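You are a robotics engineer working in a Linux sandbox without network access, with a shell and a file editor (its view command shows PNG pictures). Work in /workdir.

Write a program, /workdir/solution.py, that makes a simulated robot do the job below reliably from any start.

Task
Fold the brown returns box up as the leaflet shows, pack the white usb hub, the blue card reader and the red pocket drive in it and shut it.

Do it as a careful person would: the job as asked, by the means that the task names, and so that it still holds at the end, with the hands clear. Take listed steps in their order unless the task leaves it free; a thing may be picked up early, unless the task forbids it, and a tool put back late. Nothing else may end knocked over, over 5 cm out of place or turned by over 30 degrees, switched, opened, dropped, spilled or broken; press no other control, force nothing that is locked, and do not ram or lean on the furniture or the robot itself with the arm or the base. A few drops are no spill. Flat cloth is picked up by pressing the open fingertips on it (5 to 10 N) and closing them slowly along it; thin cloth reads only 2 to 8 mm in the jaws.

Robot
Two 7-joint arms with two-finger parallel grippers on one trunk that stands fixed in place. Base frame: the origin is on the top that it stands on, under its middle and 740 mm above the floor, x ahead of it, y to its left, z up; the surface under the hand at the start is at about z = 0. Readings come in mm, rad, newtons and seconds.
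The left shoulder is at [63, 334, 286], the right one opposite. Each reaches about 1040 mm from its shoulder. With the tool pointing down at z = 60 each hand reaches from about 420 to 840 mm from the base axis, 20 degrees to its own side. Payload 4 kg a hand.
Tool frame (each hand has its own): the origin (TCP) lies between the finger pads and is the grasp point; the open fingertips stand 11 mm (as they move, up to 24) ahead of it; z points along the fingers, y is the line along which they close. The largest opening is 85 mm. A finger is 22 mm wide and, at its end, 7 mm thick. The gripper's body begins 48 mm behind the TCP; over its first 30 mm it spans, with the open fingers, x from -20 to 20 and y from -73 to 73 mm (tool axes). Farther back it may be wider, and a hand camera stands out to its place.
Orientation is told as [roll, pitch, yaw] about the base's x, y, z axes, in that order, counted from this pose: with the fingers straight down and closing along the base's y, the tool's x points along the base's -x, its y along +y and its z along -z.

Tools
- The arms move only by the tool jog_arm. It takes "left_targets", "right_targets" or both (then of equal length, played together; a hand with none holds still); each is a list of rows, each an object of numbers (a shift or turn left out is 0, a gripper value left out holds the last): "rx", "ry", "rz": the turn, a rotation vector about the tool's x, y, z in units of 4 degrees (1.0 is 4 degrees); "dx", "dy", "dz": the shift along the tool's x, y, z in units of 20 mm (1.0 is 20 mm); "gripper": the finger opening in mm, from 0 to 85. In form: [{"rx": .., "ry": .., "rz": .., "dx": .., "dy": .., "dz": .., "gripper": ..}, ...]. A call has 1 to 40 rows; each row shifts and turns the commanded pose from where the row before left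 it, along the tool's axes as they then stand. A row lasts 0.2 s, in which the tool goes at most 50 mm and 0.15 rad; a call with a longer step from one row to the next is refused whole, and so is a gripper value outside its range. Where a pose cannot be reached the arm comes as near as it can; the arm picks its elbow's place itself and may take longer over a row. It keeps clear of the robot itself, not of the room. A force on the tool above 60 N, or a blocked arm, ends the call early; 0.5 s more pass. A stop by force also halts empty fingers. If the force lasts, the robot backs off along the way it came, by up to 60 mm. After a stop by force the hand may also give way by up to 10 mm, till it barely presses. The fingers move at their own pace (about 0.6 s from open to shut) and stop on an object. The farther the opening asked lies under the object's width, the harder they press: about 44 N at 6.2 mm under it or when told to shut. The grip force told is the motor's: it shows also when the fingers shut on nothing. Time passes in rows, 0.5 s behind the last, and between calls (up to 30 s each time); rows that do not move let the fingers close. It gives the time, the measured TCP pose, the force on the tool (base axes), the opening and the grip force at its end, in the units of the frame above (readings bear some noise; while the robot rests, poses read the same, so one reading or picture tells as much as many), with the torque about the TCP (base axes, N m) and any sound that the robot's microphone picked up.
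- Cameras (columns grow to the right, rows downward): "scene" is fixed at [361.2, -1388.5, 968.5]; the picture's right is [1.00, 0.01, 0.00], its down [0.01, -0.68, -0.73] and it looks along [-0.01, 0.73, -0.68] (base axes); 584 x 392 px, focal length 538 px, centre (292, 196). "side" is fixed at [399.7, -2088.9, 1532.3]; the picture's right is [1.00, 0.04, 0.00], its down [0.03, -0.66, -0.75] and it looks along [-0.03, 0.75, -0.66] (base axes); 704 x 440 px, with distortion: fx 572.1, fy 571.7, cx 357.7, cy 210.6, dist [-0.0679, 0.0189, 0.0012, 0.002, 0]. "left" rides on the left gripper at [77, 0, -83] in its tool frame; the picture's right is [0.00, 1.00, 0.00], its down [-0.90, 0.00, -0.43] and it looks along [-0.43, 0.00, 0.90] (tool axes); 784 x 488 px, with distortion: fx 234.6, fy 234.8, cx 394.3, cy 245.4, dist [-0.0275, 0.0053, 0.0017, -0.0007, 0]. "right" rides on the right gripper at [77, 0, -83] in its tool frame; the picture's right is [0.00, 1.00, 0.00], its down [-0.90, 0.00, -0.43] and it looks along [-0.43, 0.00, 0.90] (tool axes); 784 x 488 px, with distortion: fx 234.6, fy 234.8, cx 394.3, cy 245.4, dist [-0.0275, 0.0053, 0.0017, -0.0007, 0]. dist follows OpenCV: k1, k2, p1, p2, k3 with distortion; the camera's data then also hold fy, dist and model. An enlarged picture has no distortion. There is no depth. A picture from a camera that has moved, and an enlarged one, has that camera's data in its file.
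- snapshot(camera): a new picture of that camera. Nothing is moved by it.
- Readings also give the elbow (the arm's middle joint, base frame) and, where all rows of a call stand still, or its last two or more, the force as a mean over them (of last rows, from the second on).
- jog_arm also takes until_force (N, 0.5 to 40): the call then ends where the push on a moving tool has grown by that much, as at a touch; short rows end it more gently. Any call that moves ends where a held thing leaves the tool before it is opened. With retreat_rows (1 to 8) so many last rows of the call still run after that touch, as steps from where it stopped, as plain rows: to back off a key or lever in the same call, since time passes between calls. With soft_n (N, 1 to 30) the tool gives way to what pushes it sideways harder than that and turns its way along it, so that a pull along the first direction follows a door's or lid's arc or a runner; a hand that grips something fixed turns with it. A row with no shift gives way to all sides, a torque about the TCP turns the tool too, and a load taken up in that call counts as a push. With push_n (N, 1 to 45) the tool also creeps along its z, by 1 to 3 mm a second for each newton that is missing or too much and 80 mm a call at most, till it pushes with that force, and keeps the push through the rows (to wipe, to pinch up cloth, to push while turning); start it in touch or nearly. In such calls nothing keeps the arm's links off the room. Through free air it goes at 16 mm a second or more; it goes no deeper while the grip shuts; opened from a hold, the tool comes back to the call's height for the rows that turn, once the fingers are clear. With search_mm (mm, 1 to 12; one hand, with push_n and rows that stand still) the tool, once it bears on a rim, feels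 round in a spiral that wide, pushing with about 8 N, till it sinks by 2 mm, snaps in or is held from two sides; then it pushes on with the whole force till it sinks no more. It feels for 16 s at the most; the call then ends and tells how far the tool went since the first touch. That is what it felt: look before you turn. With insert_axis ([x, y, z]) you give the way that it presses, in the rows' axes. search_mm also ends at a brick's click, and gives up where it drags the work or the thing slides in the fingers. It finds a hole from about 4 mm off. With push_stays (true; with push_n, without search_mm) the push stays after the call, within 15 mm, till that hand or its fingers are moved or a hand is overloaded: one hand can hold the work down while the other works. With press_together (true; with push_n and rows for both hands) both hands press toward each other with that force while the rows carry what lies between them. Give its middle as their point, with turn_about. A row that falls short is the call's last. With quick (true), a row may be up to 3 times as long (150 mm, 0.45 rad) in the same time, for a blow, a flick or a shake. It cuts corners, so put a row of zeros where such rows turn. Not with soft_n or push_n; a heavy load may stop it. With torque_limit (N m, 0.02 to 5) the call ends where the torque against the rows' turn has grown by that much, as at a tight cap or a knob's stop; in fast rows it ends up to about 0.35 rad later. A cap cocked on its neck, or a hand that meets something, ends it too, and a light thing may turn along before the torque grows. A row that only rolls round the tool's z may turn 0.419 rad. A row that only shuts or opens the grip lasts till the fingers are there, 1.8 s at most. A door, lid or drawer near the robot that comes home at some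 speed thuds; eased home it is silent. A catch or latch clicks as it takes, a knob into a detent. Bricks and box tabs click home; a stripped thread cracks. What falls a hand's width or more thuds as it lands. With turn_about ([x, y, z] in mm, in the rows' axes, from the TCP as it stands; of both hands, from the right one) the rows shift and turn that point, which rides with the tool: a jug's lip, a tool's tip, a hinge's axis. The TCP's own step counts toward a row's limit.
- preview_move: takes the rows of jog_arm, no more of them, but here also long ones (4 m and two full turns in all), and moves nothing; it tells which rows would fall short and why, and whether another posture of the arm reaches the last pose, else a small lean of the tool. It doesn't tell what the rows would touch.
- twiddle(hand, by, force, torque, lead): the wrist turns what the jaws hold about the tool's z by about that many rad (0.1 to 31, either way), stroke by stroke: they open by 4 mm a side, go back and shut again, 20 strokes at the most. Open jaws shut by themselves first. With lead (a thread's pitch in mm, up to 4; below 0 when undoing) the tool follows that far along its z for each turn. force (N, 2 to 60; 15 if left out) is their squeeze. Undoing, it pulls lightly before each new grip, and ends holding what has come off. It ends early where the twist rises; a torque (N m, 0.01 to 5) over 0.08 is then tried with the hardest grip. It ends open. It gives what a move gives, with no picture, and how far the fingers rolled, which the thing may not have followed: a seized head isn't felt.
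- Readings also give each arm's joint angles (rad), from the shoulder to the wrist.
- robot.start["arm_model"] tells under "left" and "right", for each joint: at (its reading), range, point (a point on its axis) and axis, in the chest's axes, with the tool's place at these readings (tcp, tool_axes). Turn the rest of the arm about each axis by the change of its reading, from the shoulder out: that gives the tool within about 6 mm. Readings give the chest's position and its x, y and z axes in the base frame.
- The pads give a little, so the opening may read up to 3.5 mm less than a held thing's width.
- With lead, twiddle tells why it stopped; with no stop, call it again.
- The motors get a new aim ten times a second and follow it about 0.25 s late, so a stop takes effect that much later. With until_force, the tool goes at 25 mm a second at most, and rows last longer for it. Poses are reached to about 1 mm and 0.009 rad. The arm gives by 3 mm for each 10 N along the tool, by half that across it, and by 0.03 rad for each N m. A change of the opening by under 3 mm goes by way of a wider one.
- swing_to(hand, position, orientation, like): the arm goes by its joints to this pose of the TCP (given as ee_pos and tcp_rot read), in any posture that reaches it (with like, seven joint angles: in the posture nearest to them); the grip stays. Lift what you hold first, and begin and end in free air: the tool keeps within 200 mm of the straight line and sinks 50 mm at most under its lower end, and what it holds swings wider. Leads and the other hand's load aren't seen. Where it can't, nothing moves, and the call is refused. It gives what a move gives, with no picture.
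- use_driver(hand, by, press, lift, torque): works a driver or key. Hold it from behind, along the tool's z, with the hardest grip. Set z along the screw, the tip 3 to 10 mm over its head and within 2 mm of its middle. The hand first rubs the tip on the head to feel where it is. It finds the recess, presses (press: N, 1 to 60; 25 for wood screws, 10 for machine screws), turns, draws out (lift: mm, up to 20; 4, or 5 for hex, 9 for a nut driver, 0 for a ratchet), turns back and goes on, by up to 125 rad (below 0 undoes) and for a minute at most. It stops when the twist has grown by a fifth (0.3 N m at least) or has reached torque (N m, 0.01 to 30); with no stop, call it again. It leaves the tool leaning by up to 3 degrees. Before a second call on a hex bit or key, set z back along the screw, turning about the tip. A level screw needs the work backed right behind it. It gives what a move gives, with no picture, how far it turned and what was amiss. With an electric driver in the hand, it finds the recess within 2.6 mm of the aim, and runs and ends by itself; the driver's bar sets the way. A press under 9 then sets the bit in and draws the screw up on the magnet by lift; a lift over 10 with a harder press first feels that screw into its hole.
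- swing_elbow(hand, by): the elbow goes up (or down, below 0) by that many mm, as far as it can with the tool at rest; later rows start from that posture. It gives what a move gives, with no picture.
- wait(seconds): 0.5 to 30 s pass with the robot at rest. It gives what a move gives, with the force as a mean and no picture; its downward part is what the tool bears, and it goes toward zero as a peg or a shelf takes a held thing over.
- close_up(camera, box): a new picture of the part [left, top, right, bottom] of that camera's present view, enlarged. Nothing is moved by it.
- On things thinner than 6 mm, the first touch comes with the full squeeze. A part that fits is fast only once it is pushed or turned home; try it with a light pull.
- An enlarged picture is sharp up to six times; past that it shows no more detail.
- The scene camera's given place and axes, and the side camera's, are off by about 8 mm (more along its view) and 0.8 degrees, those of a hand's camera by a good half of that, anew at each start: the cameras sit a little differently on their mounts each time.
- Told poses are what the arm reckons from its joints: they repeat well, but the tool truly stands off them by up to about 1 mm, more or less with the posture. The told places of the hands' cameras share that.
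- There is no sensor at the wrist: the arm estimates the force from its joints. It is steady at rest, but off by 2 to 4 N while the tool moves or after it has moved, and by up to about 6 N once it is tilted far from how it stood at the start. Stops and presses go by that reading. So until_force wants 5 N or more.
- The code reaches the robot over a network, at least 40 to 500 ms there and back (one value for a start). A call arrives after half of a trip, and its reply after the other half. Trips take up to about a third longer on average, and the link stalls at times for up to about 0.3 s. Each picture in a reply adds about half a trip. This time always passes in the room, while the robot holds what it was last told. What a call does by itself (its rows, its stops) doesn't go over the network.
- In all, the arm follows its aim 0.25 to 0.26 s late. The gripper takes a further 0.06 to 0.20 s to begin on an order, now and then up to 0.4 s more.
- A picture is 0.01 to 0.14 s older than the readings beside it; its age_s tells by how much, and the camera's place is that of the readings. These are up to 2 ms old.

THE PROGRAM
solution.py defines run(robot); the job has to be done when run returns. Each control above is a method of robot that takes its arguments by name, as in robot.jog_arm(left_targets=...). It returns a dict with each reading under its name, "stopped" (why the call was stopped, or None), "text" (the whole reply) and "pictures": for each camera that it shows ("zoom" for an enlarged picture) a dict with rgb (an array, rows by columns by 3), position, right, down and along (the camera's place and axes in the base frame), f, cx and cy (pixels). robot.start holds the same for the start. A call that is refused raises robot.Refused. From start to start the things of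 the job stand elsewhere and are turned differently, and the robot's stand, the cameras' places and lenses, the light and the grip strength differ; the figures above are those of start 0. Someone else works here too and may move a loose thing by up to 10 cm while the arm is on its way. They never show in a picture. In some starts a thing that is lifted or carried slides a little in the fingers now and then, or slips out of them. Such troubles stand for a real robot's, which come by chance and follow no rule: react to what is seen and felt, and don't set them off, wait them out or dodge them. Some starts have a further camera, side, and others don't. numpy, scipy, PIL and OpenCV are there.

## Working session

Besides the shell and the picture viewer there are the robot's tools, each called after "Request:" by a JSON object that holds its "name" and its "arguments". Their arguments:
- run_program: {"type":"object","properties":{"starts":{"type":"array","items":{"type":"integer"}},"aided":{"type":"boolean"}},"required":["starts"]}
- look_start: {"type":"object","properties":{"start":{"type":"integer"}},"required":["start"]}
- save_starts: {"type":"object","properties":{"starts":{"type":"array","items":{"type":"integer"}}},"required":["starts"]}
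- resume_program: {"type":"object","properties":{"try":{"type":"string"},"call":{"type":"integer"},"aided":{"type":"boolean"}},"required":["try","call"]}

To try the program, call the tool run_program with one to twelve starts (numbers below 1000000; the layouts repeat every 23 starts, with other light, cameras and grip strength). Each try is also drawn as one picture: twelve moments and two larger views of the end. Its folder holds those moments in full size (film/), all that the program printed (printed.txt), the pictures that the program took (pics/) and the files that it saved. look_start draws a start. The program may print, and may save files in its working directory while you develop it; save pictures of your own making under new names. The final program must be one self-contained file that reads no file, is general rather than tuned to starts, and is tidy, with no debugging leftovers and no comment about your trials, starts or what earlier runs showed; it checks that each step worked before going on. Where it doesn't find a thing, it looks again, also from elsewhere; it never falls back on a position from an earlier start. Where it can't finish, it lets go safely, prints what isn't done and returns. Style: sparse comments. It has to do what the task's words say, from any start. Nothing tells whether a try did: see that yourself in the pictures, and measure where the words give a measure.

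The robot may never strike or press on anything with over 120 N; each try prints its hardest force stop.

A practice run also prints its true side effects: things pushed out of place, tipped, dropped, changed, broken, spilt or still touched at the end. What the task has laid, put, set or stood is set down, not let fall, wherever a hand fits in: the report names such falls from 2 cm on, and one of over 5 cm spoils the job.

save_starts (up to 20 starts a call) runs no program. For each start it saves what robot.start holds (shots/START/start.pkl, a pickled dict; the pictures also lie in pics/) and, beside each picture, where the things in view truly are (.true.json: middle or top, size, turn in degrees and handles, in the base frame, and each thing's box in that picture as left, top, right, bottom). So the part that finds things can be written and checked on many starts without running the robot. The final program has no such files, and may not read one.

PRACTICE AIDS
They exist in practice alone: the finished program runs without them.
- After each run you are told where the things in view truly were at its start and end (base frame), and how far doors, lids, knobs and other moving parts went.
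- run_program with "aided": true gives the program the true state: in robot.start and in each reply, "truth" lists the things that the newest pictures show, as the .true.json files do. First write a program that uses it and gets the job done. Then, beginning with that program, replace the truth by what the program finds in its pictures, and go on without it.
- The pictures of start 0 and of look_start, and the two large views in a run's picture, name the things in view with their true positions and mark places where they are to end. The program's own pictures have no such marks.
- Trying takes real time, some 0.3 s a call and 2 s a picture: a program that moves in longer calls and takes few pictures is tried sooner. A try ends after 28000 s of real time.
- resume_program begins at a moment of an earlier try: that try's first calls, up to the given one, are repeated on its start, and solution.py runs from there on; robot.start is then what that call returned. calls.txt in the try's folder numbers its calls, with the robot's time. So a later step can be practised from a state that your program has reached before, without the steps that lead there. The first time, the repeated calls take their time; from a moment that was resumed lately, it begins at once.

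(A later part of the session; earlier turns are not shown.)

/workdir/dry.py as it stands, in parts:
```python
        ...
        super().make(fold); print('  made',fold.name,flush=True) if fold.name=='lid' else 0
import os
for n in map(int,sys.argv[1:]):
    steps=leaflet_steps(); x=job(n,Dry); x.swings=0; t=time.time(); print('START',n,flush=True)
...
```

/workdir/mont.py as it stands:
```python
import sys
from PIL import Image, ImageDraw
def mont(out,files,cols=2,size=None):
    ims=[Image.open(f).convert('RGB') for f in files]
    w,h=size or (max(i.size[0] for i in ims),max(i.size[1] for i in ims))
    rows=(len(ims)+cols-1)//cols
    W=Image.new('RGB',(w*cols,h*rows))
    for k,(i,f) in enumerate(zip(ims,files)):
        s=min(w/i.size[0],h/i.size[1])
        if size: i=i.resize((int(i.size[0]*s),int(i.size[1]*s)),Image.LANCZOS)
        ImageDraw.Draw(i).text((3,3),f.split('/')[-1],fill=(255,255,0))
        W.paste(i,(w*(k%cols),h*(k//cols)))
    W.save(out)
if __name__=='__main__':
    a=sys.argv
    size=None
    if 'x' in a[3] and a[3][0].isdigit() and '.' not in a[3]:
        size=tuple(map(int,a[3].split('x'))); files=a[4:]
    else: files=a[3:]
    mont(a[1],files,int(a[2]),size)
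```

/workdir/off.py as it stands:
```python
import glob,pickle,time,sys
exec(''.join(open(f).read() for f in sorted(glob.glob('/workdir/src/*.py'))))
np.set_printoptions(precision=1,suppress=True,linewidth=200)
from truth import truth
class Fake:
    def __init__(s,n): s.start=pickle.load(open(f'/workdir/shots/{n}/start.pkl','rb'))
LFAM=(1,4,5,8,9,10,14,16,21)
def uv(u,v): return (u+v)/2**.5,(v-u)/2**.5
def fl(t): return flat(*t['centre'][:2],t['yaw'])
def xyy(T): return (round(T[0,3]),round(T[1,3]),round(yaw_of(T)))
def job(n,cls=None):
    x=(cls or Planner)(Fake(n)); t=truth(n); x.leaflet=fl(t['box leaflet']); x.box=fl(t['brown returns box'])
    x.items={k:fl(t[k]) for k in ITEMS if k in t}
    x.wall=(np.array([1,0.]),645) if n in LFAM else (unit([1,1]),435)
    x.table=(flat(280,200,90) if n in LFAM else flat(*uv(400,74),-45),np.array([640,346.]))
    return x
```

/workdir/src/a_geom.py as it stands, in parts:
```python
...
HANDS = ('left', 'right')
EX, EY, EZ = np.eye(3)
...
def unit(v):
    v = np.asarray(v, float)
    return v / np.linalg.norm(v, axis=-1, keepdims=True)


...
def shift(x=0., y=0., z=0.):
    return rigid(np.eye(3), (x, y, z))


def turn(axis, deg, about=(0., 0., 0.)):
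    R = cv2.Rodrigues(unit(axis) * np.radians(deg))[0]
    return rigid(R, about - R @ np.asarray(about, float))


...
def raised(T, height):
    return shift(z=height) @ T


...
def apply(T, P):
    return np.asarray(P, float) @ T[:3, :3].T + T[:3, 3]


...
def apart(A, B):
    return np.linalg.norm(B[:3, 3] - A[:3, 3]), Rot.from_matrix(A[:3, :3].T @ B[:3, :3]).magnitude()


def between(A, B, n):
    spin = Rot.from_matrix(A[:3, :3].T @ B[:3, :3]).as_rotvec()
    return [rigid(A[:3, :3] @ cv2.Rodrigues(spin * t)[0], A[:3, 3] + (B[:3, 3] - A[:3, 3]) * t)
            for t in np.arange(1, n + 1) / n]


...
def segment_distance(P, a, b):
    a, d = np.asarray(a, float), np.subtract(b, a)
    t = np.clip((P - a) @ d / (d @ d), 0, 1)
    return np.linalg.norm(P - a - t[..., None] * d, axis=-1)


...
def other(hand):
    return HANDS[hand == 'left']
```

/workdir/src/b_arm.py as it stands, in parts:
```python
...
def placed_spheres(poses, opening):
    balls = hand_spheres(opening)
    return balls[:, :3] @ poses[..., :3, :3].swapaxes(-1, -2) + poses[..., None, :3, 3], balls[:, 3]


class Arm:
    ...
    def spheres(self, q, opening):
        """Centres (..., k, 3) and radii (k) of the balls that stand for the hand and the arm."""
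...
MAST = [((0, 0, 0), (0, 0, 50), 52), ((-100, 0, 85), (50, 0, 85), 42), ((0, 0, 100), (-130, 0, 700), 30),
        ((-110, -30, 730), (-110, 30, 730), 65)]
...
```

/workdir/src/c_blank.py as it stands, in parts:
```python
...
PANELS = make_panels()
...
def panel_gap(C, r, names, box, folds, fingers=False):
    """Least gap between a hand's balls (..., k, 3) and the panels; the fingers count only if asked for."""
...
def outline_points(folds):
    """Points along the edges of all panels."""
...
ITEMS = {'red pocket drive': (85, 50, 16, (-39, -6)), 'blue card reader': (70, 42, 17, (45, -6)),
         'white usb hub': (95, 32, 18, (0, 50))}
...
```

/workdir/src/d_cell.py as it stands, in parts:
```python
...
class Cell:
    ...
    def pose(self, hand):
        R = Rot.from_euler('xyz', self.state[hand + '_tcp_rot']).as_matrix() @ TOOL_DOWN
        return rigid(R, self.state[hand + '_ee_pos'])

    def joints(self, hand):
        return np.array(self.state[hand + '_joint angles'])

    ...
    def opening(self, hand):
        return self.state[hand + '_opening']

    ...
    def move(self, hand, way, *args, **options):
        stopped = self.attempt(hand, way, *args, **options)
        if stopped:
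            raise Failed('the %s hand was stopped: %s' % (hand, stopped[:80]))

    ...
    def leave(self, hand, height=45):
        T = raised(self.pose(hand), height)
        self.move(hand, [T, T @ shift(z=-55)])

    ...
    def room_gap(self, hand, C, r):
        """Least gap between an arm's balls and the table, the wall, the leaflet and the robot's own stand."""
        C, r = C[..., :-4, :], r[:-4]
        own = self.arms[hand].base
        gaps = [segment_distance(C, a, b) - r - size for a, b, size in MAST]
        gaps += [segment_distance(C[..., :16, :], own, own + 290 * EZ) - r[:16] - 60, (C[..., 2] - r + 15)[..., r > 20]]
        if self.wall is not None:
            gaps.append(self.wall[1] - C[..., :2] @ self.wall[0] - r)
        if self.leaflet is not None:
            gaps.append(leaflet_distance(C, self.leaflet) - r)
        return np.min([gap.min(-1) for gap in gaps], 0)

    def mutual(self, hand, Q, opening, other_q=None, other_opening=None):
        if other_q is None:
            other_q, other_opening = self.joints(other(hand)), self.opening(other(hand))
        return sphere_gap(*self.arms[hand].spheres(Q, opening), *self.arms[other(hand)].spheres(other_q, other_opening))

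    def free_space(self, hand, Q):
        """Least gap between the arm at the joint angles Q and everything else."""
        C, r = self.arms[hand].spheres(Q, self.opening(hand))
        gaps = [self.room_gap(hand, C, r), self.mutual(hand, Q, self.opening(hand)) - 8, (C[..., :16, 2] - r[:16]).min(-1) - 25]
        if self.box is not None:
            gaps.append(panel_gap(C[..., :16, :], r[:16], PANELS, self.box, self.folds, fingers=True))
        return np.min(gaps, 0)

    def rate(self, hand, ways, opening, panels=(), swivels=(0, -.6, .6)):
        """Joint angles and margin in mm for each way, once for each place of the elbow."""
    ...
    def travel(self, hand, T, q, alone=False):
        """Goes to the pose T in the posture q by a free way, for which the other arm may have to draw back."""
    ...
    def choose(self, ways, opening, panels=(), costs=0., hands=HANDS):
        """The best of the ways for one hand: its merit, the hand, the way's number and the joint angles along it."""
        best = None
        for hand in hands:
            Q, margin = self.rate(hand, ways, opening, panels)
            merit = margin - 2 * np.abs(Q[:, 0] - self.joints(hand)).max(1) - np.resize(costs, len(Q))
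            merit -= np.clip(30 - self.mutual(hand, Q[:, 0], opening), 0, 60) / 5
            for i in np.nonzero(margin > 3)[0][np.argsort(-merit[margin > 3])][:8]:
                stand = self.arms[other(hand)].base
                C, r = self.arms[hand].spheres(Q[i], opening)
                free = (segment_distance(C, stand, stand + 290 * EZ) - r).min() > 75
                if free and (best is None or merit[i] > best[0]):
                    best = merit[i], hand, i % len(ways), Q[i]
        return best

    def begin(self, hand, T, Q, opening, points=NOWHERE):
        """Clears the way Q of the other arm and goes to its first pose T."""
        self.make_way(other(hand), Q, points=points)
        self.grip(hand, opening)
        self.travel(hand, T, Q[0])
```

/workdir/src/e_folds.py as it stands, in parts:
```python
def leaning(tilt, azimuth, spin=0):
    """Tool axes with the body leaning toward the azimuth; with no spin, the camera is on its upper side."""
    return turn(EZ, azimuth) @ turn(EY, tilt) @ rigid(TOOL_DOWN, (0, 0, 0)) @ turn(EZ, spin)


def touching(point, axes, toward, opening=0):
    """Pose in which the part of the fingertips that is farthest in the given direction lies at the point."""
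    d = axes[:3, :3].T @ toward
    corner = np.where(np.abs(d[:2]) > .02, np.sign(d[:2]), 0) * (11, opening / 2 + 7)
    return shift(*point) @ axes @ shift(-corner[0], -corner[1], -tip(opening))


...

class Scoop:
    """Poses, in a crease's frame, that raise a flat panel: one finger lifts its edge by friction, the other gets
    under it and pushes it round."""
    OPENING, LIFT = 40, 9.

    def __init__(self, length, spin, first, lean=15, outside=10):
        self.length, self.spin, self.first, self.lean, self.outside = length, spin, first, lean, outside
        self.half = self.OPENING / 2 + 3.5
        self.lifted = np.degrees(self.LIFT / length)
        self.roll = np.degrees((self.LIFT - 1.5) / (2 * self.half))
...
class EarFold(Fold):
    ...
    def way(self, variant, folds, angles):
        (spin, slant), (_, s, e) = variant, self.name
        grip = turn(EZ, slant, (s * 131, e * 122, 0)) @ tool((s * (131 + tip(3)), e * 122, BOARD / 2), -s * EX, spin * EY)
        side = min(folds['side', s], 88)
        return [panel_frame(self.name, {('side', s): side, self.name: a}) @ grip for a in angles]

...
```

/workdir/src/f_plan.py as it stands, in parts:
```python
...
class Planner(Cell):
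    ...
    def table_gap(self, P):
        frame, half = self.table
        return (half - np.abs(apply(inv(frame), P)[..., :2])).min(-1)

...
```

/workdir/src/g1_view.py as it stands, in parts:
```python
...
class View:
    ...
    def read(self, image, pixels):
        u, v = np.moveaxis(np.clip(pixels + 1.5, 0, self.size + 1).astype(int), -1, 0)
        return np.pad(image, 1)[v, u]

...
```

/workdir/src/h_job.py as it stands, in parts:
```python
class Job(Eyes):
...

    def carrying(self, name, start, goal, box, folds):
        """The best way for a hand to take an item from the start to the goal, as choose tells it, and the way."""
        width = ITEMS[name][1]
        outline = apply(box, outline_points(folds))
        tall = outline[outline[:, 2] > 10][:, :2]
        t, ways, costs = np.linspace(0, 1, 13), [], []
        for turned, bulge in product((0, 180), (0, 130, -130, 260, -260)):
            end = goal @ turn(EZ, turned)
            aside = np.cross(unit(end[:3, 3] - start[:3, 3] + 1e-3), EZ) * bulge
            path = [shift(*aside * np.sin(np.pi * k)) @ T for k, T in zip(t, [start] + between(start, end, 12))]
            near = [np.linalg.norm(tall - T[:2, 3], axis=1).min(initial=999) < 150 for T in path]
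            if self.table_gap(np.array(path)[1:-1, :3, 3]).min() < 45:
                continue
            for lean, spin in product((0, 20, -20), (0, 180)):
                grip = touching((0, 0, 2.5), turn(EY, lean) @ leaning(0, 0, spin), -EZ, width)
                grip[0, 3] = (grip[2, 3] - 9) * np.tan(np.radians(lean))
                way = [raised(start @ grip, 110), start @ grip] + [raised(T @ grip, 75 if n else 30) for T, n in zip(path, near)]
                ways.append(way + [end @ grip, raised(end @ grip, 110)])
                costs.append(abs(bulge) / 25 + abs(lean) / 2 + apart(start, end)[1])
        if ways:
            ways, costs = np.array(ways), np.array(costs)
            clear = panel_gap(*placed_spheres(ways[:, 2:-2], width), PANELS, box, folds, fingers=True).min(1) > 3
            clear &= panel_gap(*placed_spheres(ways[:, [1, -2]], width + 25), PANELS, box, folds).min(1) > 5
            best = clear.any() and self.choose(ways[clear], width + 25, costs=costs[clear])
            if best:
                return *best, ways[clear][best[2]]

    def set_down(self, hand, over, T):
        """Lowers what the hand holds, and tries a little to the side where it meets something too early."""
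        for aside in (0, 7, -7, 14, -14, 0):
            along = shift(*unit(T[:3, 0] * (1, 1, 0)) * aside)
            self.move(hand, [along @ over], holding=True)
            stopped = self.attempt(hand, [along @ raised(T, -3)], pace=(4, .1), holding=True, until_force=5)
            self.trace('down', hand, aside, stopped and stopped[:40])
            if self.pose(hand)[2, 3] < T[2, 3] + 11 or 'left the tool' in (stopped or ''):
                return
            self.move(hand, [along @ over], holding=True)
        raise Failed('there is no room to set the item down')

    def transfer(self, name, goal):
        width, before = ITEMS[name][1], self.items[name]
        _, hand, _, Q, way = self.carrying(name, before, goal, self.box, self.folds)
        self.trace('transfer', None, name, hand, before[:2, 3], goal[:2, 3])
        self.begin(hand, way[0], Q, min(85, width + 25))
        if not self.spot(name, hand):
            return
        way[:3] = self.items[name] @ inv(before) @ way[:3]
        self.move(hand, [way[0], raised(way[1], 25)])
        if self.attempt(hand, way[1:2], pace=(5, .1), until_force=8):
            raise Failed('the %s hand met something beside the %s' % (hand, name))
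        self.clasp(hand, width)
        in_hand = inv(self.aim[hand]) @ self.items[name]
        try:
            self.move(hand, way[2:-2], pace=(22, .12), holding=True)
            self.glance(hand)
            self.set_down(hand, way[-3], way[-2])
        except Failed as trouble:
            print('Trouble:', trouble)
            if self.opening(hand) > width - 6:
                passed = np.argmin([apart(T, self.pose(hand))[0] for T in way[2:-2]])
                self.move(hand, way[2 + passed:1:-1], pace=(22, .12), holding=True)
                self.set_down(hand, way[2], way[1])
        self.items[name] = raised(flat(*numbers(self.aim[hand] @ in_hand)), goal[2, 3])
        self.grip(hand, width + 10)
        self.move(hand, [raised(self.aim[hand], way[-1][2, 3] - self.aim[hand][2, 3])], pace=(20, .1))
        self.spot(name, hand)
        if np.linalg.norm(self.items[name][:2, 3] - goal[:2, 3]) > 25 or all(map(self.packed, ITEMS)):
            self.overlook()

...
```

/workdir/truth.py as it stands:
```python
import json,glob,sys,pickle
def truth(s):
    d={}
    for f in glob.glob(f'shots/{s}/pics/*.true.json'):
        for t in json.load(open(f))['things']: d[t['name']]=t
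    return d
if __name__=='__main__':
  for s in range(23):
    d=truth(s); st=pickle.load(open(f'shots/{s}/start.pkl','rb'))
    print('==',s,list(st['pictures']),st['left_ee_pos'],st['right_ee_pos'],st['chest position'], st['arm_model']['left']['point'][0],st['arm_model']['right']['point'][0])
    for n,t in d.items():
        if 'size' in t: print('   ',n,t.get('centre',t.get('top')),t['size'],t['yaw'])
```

View /workdir/v/a.png

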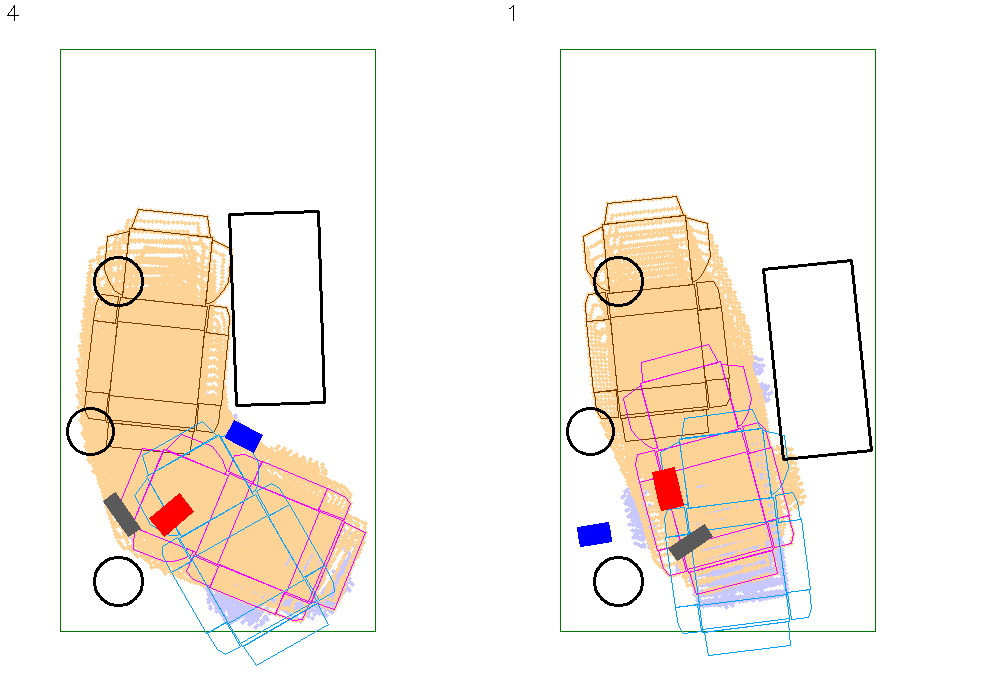

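```bash
cd /workdir && cat > t3.py <<'EOF'
from off import *
for n in LFAM:
  x=job(n,Job)
  out=[]
  for name,T in x.items.items():
    width=ITEMS[name][1]; r=[]
    for h in HANDS:
        ways=[];tags=[]
        for lean,spin in product((0,20,-20,35,-35),(0,180)):
            grip = touching((0, 0, 2.5), turn(EY, lean) @ leaning(0, 0, spin), -EZ, width)
            grip[0, 3] = (grip[2, 3] - 9) * np.tan(np.radians(lean))
            ways.append([raised(T@grip,110),T@grip]); tags.append(abs(lean))
        Q,m=x.rate(h,np.array(ways),width+25); m=m.reshape(3,-1).max(0); tags=np.array(tags)
        r.append(h[0]+' '+'/'.join('%.0f'%max(-9,m[tags==l].max()) for l in (0,20,35)))
    out.append('%s %s %s'%(name[0],xyy(T),' '.join(r)))
  print(n,*out,sep=' | ')
EOF
OMP_NUM_THREADS=1 python3 t3.py; cat /tmp/dryA.txt | tail -n +12;  cat /tmp/dryB.txt | tail -n +30
```

```text
1 | r (169, -126, 103) l 35/35/32 r -9/33/22 | b (8, -226, 8) l 35/35/35 r -9/-9/-9 | w (220, -244, 34) l 35/35/35 r -9/25/35
4 | r (178, -183, -140) l 35/35/35 r -9/28/35 | b (336, -11, -28) l 4/15/24 r 5/16/24 | w (68, -182, -55) l 35/35/29 r -9/-9/-9
5 | r (354, -99, 4) l 35/35/35 r 35/35/35 | b (208, -120, 91) l 35/35/34 r -9/35/35 | w (191, -254, 161) l 35/35/33 r -9/-9/33
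8 | r (420, -66, -102) l 35/35/35 r 35/35/35 | b (254, -170, 6) l 35/35/35 r -9/35/35 | w (63, -221, 40) l 35/35/35 r -9/-9/16
9 | r (314, -154, -103) l 35/35/35 r 33/35/35 | b (317, 6, 72) l 35/35/35 r 35/35/35 | w (32, -98, -180) l -9/-9/-6 r -9/-8/-6
10 | r (274, -62, -2) l 35/35/35 r 35/35/35 | b (348, -153, -114) l 35/35/35 r 35/35/35 | w (77, -205, -117) l 35/35/35 r -9/-9/33
14 | r (42, -182, 69) l 35/35/14 r -9/-9/12 | b (194, -118, -121) l 35/35/35 r -9/35/35 | w (175, -224, 137) l 35/35/14 r -9/-9/-9
16 | r (217, -118, 17) l 35/35/35 r 12/35/35 | b (360, -198, 121) l 35/35/35 r 35/35/35 | w (61, -144, 14) l 34/33/34 r -9/-9/27
21 | r (313, -212, -15) l 35/35/33 r 19/35/35 | b (281, -58, -145) l 35/35/35 r 35/35/35 | w (180, -185, -62) l 35/35/33 r -9/-9/23
START 1
    calib views 6
  plan (0, (272, -148, 15)) (10, (324, -289, 7))
    transfer white usb hub right [ 220. -244.] [ 486. -320.]
    transfer red pocket drive left [ 169. -126.] [ 546. -160.]
    slide left 15 15 7.924167846898486
    calib views 8
      reach? -9.0 ['make', 'make', 'perform']
    slide right 7 7 28.49588684385787
    transfer red pocket drive left [ 546. -160.] [ 285.9 -300.5]
  OK 0 93 40s
START 2
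```

```bash
cd /workdir && ls shots/9/pics; python3 mont.py v/a.png 2 $(ls shots/9/pics/*.png); cat /tmp/dryA.txt | tail -n +21;  cat /tmp/dryB.txt | tail -n +30
```

```text
000_left.json
000_left.png
000_left.true.json
000_right.json
000_right.png
000_right.true.json
000_scene.json
000_scene.png
000_scene.true.json
000_side.json
000_side.png
000_side.true.json
    transfer red pocket drive left [ 546. -160.] [ 285.9 -300.5]
Trouble: no spot for the blue card reader
Trouble: no spot for the blue card reader
Trouble: no spot for the blue card reader
Trouble: no spot for the blue card reader
Trouble: no spot for the blue card reader
  FAILED 1 Failed('the lid is not folded')
START 9
  OK 0 93 40s
START 2
Trouble: no free way for the left hand
    calib views 5
  plan (0, (449, -498, 53)) (10, (273, -338, -150))
    transfer white usb hub right [ 458. -654.] [ 486.5 -786.3]
```

View /workdir/v/a.png

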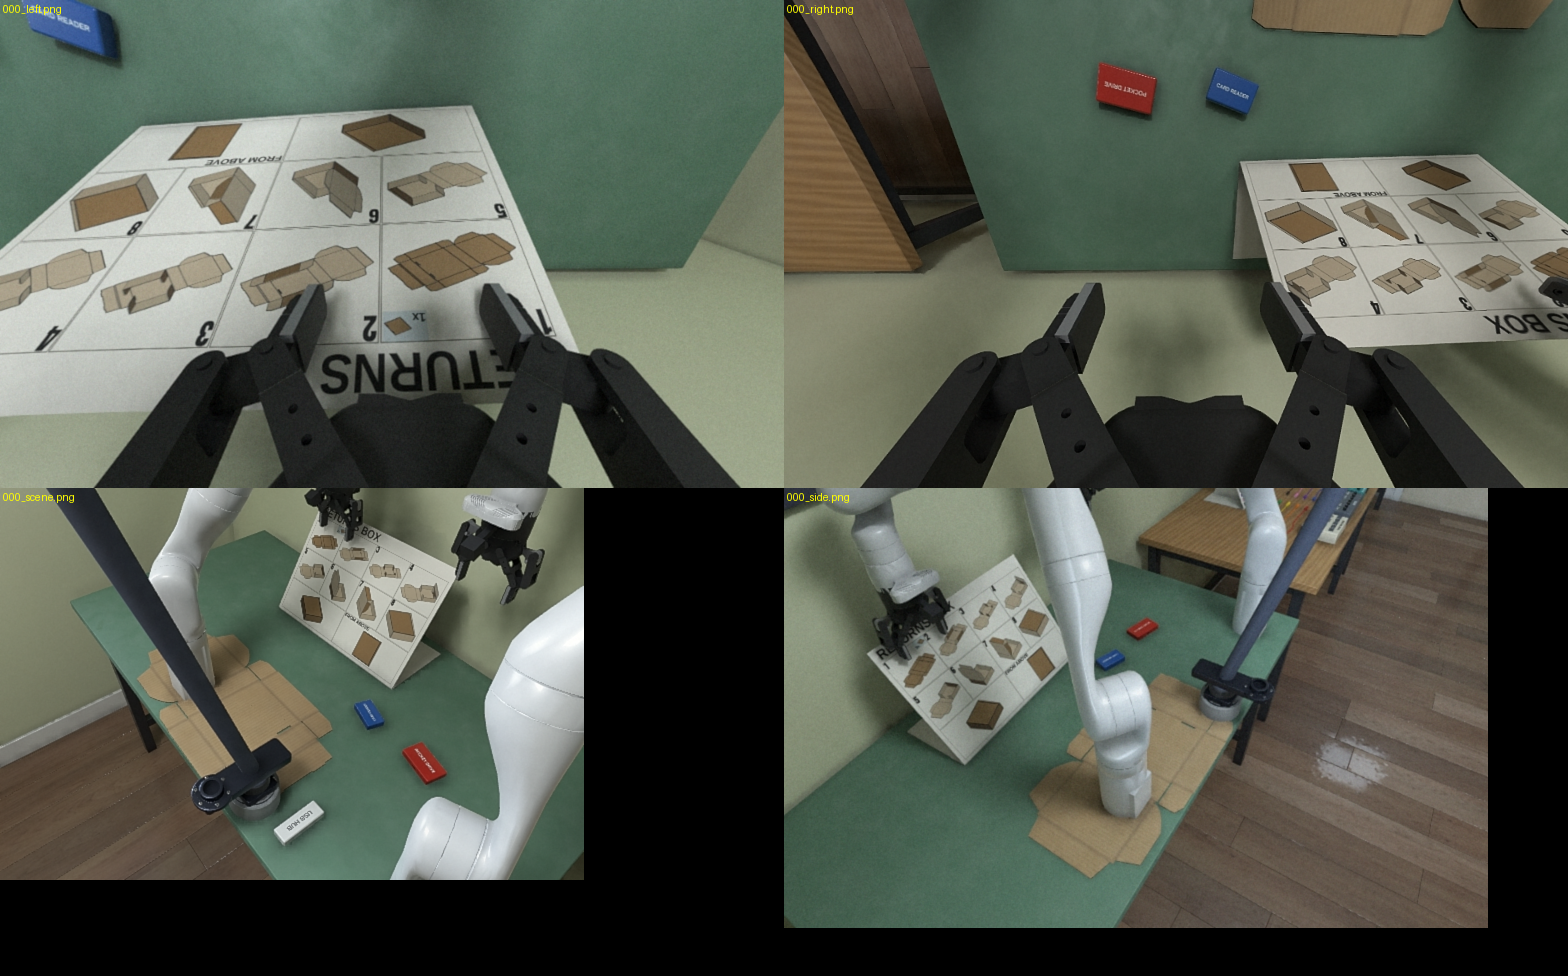

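```bash
cd /workdir && pkill -f dry.py; cat > t3.py <<'EOF'
from off import *
for n in range(23):
  x=job(n,Job)
  out=[]
  for name,T in x.items.items():
    length,width=ITEMS[name][:2]; r=[]; easy=False
    for h in HANDS:
        ways=[];tags=[]
        for lean,spin,off in product((0,20,-20,40,-40,55,-55),(0,180),(0,1,-1)):
            grip = touching((0, 0, 2.5), turn(EY, lean) @ leaning(0, 0, spin), -EZ, width)
            grip[0, 3] = (grip[2, 3] - 9) * np.tan(np.radians(lean))+off*(length/2-20)
            ways.append([T@grip@shift(z=-100),T@grip]); tags.append(abs(lean)+abs(off))
        Q,m=x.rate(h,np.array(ways),width+20); C,rr=x.arms[h].spheres(Q,width+20); st=x.arms[other(h)].base
        m=np.minimum(m,(segment_distance(C,st,st+290*EZ)-rr).min((1,2))-55)
        m=m.reshape(3,-1).max(0); tags=np.array(tags); easy|=m[tags==0].max()>20
        r.append(h[0]+' '+' '.join('%.0f/%.0f'%(max(-9,m[tags==l].max()),max(-9,m[tags==l+1].max())) for l in (0,20,40,55)))
    if not easy: print(n,'%s %s %s'%(name[0],xyy(T),'   '.join(r)))
EOF
OMP_NUM_THREADS=1 python3 t3.py
```

```text
1 b (8, -226, 8) l -5/4 8/1 20/31 -9/17   r -9/-9 -9/-9 13/21 19/26
4 b (336, -11, -28) l 5/12 16/24 -9/19 -9/-9   r 6/13 17/24 17/20 1/9
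8 w (63, -221, 40) l 1/14 23/35 31/35 33/33   r -9/-9 -9/-9 25/35 29/31
9 w (32, -98, -180) l -9/-9 -9/-2 -2/14 11/29   r -9/-9 -4/-4 -2/14 11/28
10 w (77, -205, -117) l 0/25 35/35 35/35 14/25   r -9/-9 -9/10 33/31 14/26
```

```bash
cd /workdir && python3 - <<'EOF'
s=open('src/d_cell.py').read()
s=s.replace("""        own = self.arms[hand].base
        gaps = [segment_distance(C, a, b) - r - size for a, b, size in MAST]
""","""        own, second = self.arms[hand].base, self.arms[other(hand)].base
        gaps = [segment_distance(C, a, b) - r - size for a, b, size in MAST + [(second, second + 290 * EZ, 57)]]
""")
a=s.index("            for i in np.nonzero(margin > 3)[0][np.argsort(-merit"); b=s.index("        return best\n\n    def begin")
s=s[:a]+"""            i = np.argmax(np.where(margin > 3, merit, -np.inf))
            if margin[i] > 3 and (best is None or merit[i] > best[0]):
                best = merit[i], hand, i % len(ways), Q[i]
"""+s[b:]
open('src/d_cell.py','w').write(s)

s=open('src/e_folds.py').read()
s=s.replace('''class Scoop:
''','''def item_grips(name):
    """Ways onto an item, and what speaks against each; the first six fit into the box."""
    (length, width, *_), ways, costs = ITEMS[name], [], []
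    for off, lean, spin in product((0, 1, -1), (0, 20, -20, 40, -40, 55, -55), (0, 180)):
        T = touching((0, 0, 2.5), turn(EY, lean) @ leaning(0, 0, spin), -EZ, width)
        T[0, 3] = (T[2, 3] - 9) * np.tan(np.radians(lean)) + off * (length / 2 - 22)
        ways.append([raised(T, 35) @ shift(z=-55), T])
        costs.append(abs(lean) / 2.5 + 10 * abs(off))
    return np.array(ways), np.array(costs)


class Scoop:
''')
open('src/e_folds.py','w').write(s)

s=open('src/h_job.py').read()
a=s.index("    def carrying(self"); b=s.index("    def set_down(")
s=s[:a]+'''    def carrying(self, name, start, goal, box, folds):
        """The best way for a hand to take an item from the start to the goal, as choose tells it, and the way."""
        width, ends = ITEMS[name][1], [goal, goal @ turn(EZ, 180)]
        grips, prices = (part[:6 if max(start[2, 3], goal[2, 3]) > 1 else None] for part in item_grips(name))
        takes = np.concatenate([T @ grips for T in (start, *ends)])
        fits = np.array([self.rate(hand, takes, width + 22)[1].reshape(3, -1).max(0) for hand in HANDS])
        fits = np.minimum(fits, panel_gap(*placed_spheres(takes, width + 22), PANELS, box, folds).min(1)).reshape(2, 3, -1)
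        fits = np.minimum(fits[:, :1], fits[:, 1:]).max(0)
        outline = apply(box, outline_points(folds))
        tall, t, ways, costs = outline[outline[:, 2] > 10][:, :2], np.linspace(0, 1, 13), [], []
        for (k, end), bulge in product(enumerate(ends), (0, 130, -130, 260, -260)):
            aside = np.cross(unit(end[:3, 3] - start[:3, 3] + 1e-3), EZ) * bulge
            path = [shift(*aside * np.sin(np.pi * u)) @ T for u, T in zip(t, [start] + between(start, end, 12))]
            path = [raised(T, 75 if np.linalg.norm(tall - T[:2, 3], axis=1).min(initial=999) < 150 else 30) for T in path]
            edge = self.table_gap(np.array(path)[:, :3, 3])
            for i in np.argsort(prices - fits[k] + 99 * (fits[k] < 3))[:5]:
                if fits[k, i] > 3 and edge.min() > min(edge[0], edge[-1], 45) - 3:
                    ways.append([*(start @ grips[i]), *(path @ grips[i, 1]), *(end @ grips[i, ::-1])])
                    costs.append(abs(bulge) / 25 + prices[i] + apart(start, end)[1])
        if ways:
            ways, costs = np.array(ways), np.array(costs)
            clear = panel_gap(*placed_spheres(ways[:, 2:-2], width), PANELS, box, folds, fingers=True).min(1) > 3
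            best = clear.any() and self.choose(ways[clear], width + 22, costs=costs[clear])
            if best:
                return *best, ways[clear][best[2]]

'''+s[b:]
s=s.replace("self.begin(hand, way[0], Q, min(85, width + 25))","self.begin(hand, way[0], Q, width + 22)")
s=s.replace("""        self.move(hand, [raised(self.aim[hand], way[-1][2, 3] - self.aim[hand][2, 3])], pace=(20, .1))
""","""        self.leave(hand, 35)
""")
open('src/h_job.py','w').write(s)
EOF
(OMP_NUM_THREADS=1 nohup python3 dry.py 4 1 9 5 8 10 14 16 21 > /tmp/dryA.txt 2>&1 &) ; (OMP_NUM_THREADS=1 nohup python3 dry.py 2 3 6 7 11 13 15 17 18 19 20 22 > /tmp/dryB.txt 2>&1 &) ; sleep 420; cat /tmp/dryA.txt /tmp/dryB.txt
```

```text
START 4
    calib views 6
  plan (0, (391, -233, 68)) (6, (364, -227, 52)) (10, (346, -302, 30))
    transfer red pocket drive right [ 178. -183.] [566. -20.]
    transfer blue card reader right [336. -11.] [ 246. -400.]
    transfer white usb hub left [  68. -182.] [ -34. -180.]
    slide right 27 27 -5.672309049090512
Trouble: no free way for the right hand
    slide right 27 27 -11.631391093713756
Trouble: no free way for the right hand
    slide right 27 27 -11.631391093713756
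Trouble: no free way for the right hand
    slide right 27 27 -11.631391093713756
Trouble: no free way for the right hand
    slide right 27 27 -11.631391093713756
Trouble: no free way for the right hand
  FAILED 4 Failed("the ('side', 1) is not folded")
START 1
    calib views 6
  plan (0, (272, -148, 15)) (10, (324, -289, 7))
    transfer white usb hub right [ 220. -244.] [ 486. -320.]
    transfer red pocket drive left [ 169. -126.] [ 546. -160.]
    slide left 15 15 8.026798042446485
    calib views 8
      reach? -9.0 ['make', 'make', 'perform']
    slide right 7 7 28.49588684385787
    transfer red pocket drive left [ 546. -160.] [ 285.9 -300.5]
    transfer blue card reader left [   8. -226.] [   6. -200.]
Trouble: no free way for the left hand
    transfer blue card reader left [   8. -226.] [   6. -200.]
Trouble: no free way for the left hand
    transfer blue card reader left [   8. -226.] [   6. -200.]
Trouble: the right hand cannot make way
    transfer blue card reader left [   8. -226.] [   6. -200.]
Trouble: the right hand cannot make way
    transfer blue card reader left [   8. -226.] [   6. -200.]
Trouble: the right hand cannot make way
  FAILED 1 Failed('the lid is not folded')
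START 9
    calib views 6
  plan (0, (299, -125, 23)) (10, (386, -282, 30))
    transfer red pocket drive right [ 314. -154.] [ 546. -180.]
    transfer blue card reader right [317.   6.] [566. -60.]
    transfer white usb hub right [ 32. -98.] [ 206. -380.]
    slide right 17 17 2.8491303270436115
    calib views 8
    slide right 8 8 28.73883471663967
    transfer red pocket drive right [ 546. -180.] [ 355.2 -306.7]
    transfer blue card reader left [566. -60.] [ 428.  -264.7]
    transfer white usb hub right [ 206. -380.] [ 361.  -238.7]
  made lid
  OK 9 110 55s
START 5
START 2
    calib views 6
  plan (0, (449, -498, 53)) (10, (273, -338, -150))
    transfer white usb hub right [ 458. -654.] [ 486.5 -786.3]
    transfer blue card reader right [ 512. -562.] [ 769.3 -531.7]
    transfer red pocket drive right [ 633. -498.] [ 698.6 -432.7]
    slide right 11 11 21.187279835622935
    calib views 8
    slide right 24 24 27.925504144870924
    transfer red pocket drive right [ 698.6 -432.7] [ 303.4 -313.7]
    transfer blue card reader right [ 769.3 -531.7] [ 230.7 -355.7]
    transfer white usb hub right [ 486.5 -786.3] [ 543.1 -475.2]
    transfer white usb hub right [ 543.1 -475.2] [ 297.6 -381.7]
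  made lid
  OK 2 94 61s
START 3
Trouble: no free way for the left hand
    calib views 5
  plan (0, (458, -489, 45)) (10, (268, -379, 8))
    transfer white usb hub right [ 393. -637.] [ 472.3 -772.2]
    transfer red pocket drive right [ 514. -371.] [ 670.3 -319.6]
    transfer blue card reader right [ 408. -495.] [ 726.9 -432.7]
    slide right 17 17 13.393733495520575
    calib views 8
    slide right 12 12 28.583490604009253
    transfer red pocket drive right [ 670.3 -319.6] [ 230.2 -390.1]
    transfer blue card reader right [ 726.9 -432.7] [ 313.4 -379.2]
    transfer white usb hub right [ 472.3 -772.2] [ 261.5 -329.5]
  made lid
  OK 3 92 43s
START 6
    calib views 6
  plan (0, (421, -526, 53)) (10, (273, -338, -150))
    transfer white usb hub right [ 490. -617.] [161.2 -36.8]
    transfer red pocket drive right [ 584. -559.] [132.9  76.4]
    transfer blue card reader right [ 400. -687.] [ 670.3 -404.5]
Trouble: no free way for the left hand
    transfer blue card reader right [ 400. -687.] [ 670.3 -404.5]
    slide right 8 8 26.962065392531755
    calib views 8
    slide right 31 31 16.55983701202687
    transfer red pocket drive left [132.9  76.4] [ 303.4 -313.7]
    transfer blue card reader right [ 670.3 -404.5] [ 613.8 -461. ]
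    transfer blue card reader right [ 613.8 -461. ] [ 230.7 -355.7]
    transfer white usb hub right [161.2 -36.8] [ 297.6 -381.7]
  made lid
  OK 6 101 95s
START 7
```

```bash
cd /workdir && python3 - <<'EOF'
s=open('dry.py').read()
s=s.replace("import os\n","""    def travel(s,hand,T,q,alone=False):
        try: super().travel(hand,T,q,alone)
        except Failed as e:
            a=s.joints(hand); g=lambda q:'room %.0f mutual %.0f free %.0f'%(s.room_gap(hand,*s.arms[hand].spheres(q,s.opening(hand))),s.mutual(hand,q,s.opening(hand)),s.free_space(hand,q[None])[0])
            print('     X',hand,alone,[f.name for f in traceback.extract_stack()[-5:-1]],'from',s.pose(hand)[:3,3],a,g(a),'to',T[:3,3],q,g(q),'other',s.pose(other(hand))[:3,3],s.joints(other(hand)),flush=True)
            pickle.dump((hand,T,q,dict(s.__dict__)),open('/tmp/stuck_%d_%d.pkl'%(n,s.swings),'wb')); raise
import os
""")
open('dry.py','w').write(s)
EOF
sleep 200; cat /tmp/dryA.txt | sed -n '/START 5/,$p'; sed -n '/START 7/,$p' /tmp/dryB.txt;  OMP_NUM_THREADS=1 timeout 300 python3 dry.py 4 1 3 2>&1 | grep -v transfer | cut -c1-330 | uniq
```

```text
START 5
    calib views 6
  plan (0, (391, -233, 68)) (6, (333, -218, 37))
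    transfer red pocket drive left [354. -99.] [ -14. -200.]
    transfer blue card reader left [ 208. -120.] [566. -60.]
    transfer white usb hub right [ 191. -254.] [ 246. -400.]
    slide right 24 24 4.701387602806067
    calib views 8
    transfer white usb hub right [ 246. -400.] [446. -60.]
    slide left 6 6 29.427004136956572
START 7
    calib views 6
  plan (0, (443, -470, 68)) (10, (351, -331, -172))
    transfer blue card reader right [ 569. -571.] [ 599.6 -701.4]
    transfer red pocket drive right [ 588. -451.] [ 698.6 -376.2]
    slide right 7 7 27.039514655853907
    calib views 8
    transfer white usb hub right [ 454. -693.] [ 656.2 -588.3]
    slide right 16 16 28.821964554345858
    transfer red pocket drive right [ 698.6 -376.2] [ 389.3 -319.8]
    transfer blue card reader right [ 599.6 -701.4] [ 306.  -330.8]
    transfer white usb hub right [ 656.2 -588.3] [ 357.9 -380.4]
  made lid
  OK 7 93 37s
START 11
START 4
    calib views 6
  plan (0, (391, -233, 68)) (6, (364, -227, 52)) (10, (346, -302, 30))
    slide right 27 27 -5.672309049090512
     X right False ['work', 'bring', 'slide', 'begin'] from [ 295.9 -400.   140.6] [-0.2  0.6 -0.1  1.8  0.1  1.4  0.1] room 103 mutual 67 free 59 to [150.2 190.8 123.9] [ 1.4  0.7  0.   1.5 -0.   1.  -2.3] room 34 mutual 1 free -7 other [ -34.  -179.8  152.8] [ 1.6  0.6 -0.2  1.5  0.1  1.   2.9]
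Trouble: no free way for the right hand
    slide right 27 27 -11.631391093713756
     X right False ['work', 'bring', 'slide', 'begin'] from [ 295.9 -400.   140.6] [-0.2  0.6 -0.1  1.8  0.1  1.4  0.1] room 103 mutual 506 free 99 to [150.2 190.8 123.9] [ 1.4  0.7  0.   1.5 -0.   1.  -2.3] room 34 mutual -9 free -17 other [236.1 262.8 345. ] [ 0.4 -0.2  0.1  1.9 -0.1  1.5  2.6]
Trouble: no free way for the right hand
    slide right 27 27 -11.631391093713756
     X right False ['work', 'bring', 'slide', 'begin'] from [ 295.9 -400.   140.6] [-0.2  0.6 -0.1  1.8  0.1  1.4  0.1] room 103 mutual 506 free 99 to [150.2 190.8 123.9] [ 1.4  0.7  0.   1.5 -0.   1.  -2.3] room 34 mutual -9 free -17 other [236.1 262.8 345. ] [ 0.4 -0.2  0.1  1.9 -0.1  1.5  2.6]
Trouble: no free way for the right hand
    slide right 27 27 -11.631391093713756
     X right False ['work', 'bring', 'slide', 'begin'] from [ 295.9 -400.   140.6] [-0.2  0.6 -0.1  1.8  0.1  1.4  0.1] room 103 mutual 506 free 99 to [150.2 190.8 123.9] [ 1.4  0.7  0.   1.5 -0.   1.  -2.3] room 34 mutual -9 free -17 other [236.1 262.8 345. ] [ 0.4 -0.2  0.1  1.9 -0.1  1.5  2.6]
Trouble: no free way for the right hand
    slide right 27 27 -11.631391093713756
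     X right False ['work', 'bring', 'slide', 'begin'] from [ 295.9 -400.   140.6] [-0.2  0.6 -0.1  1.8  0.1  1.4  0.1] room 103 mutual 506 free 99 to [150.2 190.8 123.9] [ 1.4  0.7  0.   1.5 -0.   1.  -2.3] room 34 mutual -9 free -17 other [236.1 262.8 345. ] [ 0.4 -0.2  0.1  1.9 -0.1  1.5  2.6]
Trouble: no free way for the right hand
  FAILED 4 Failed("the ('side', 1) is not folded")
START 1
    calib views 6
  plan (0, (272, -148, 15)) (10, (324, -289, 7))
    slide left 15 15 8.026798042446485
    calib views 8
      reach? -9.0 ['make', 'make', 'perform']
    slide right 7 7 28.49588684385787
Trouble: no free way for the left hand
Trouble: the right hand cannot make way
  FAILED 1 Failed('the lid is not folded')
START 3
     X left False ['<module>', 'calibrate', '<genexpr>', 'hover'] from [ 230.  -171.   304.8] [ 1.1  0.5 -0.   1.3 -0.1  1.3  0.9] room 104 mutual 39 free 31 to [ 141.7 -259.5  305. ] [ 1.5  0.8  0.1  0.7  0.1  1.7 -2. ] room 37 mutual 4 free -4 other [ 241.9 -332.6  482.1] [ 0.  -0.3  0.   1.5  0.   1.9 -2.6]
Trouble: no free way for the left hand
    calib views 5
  plan (0, (458, -489, 45)) (10, (268, -379, 8))
```

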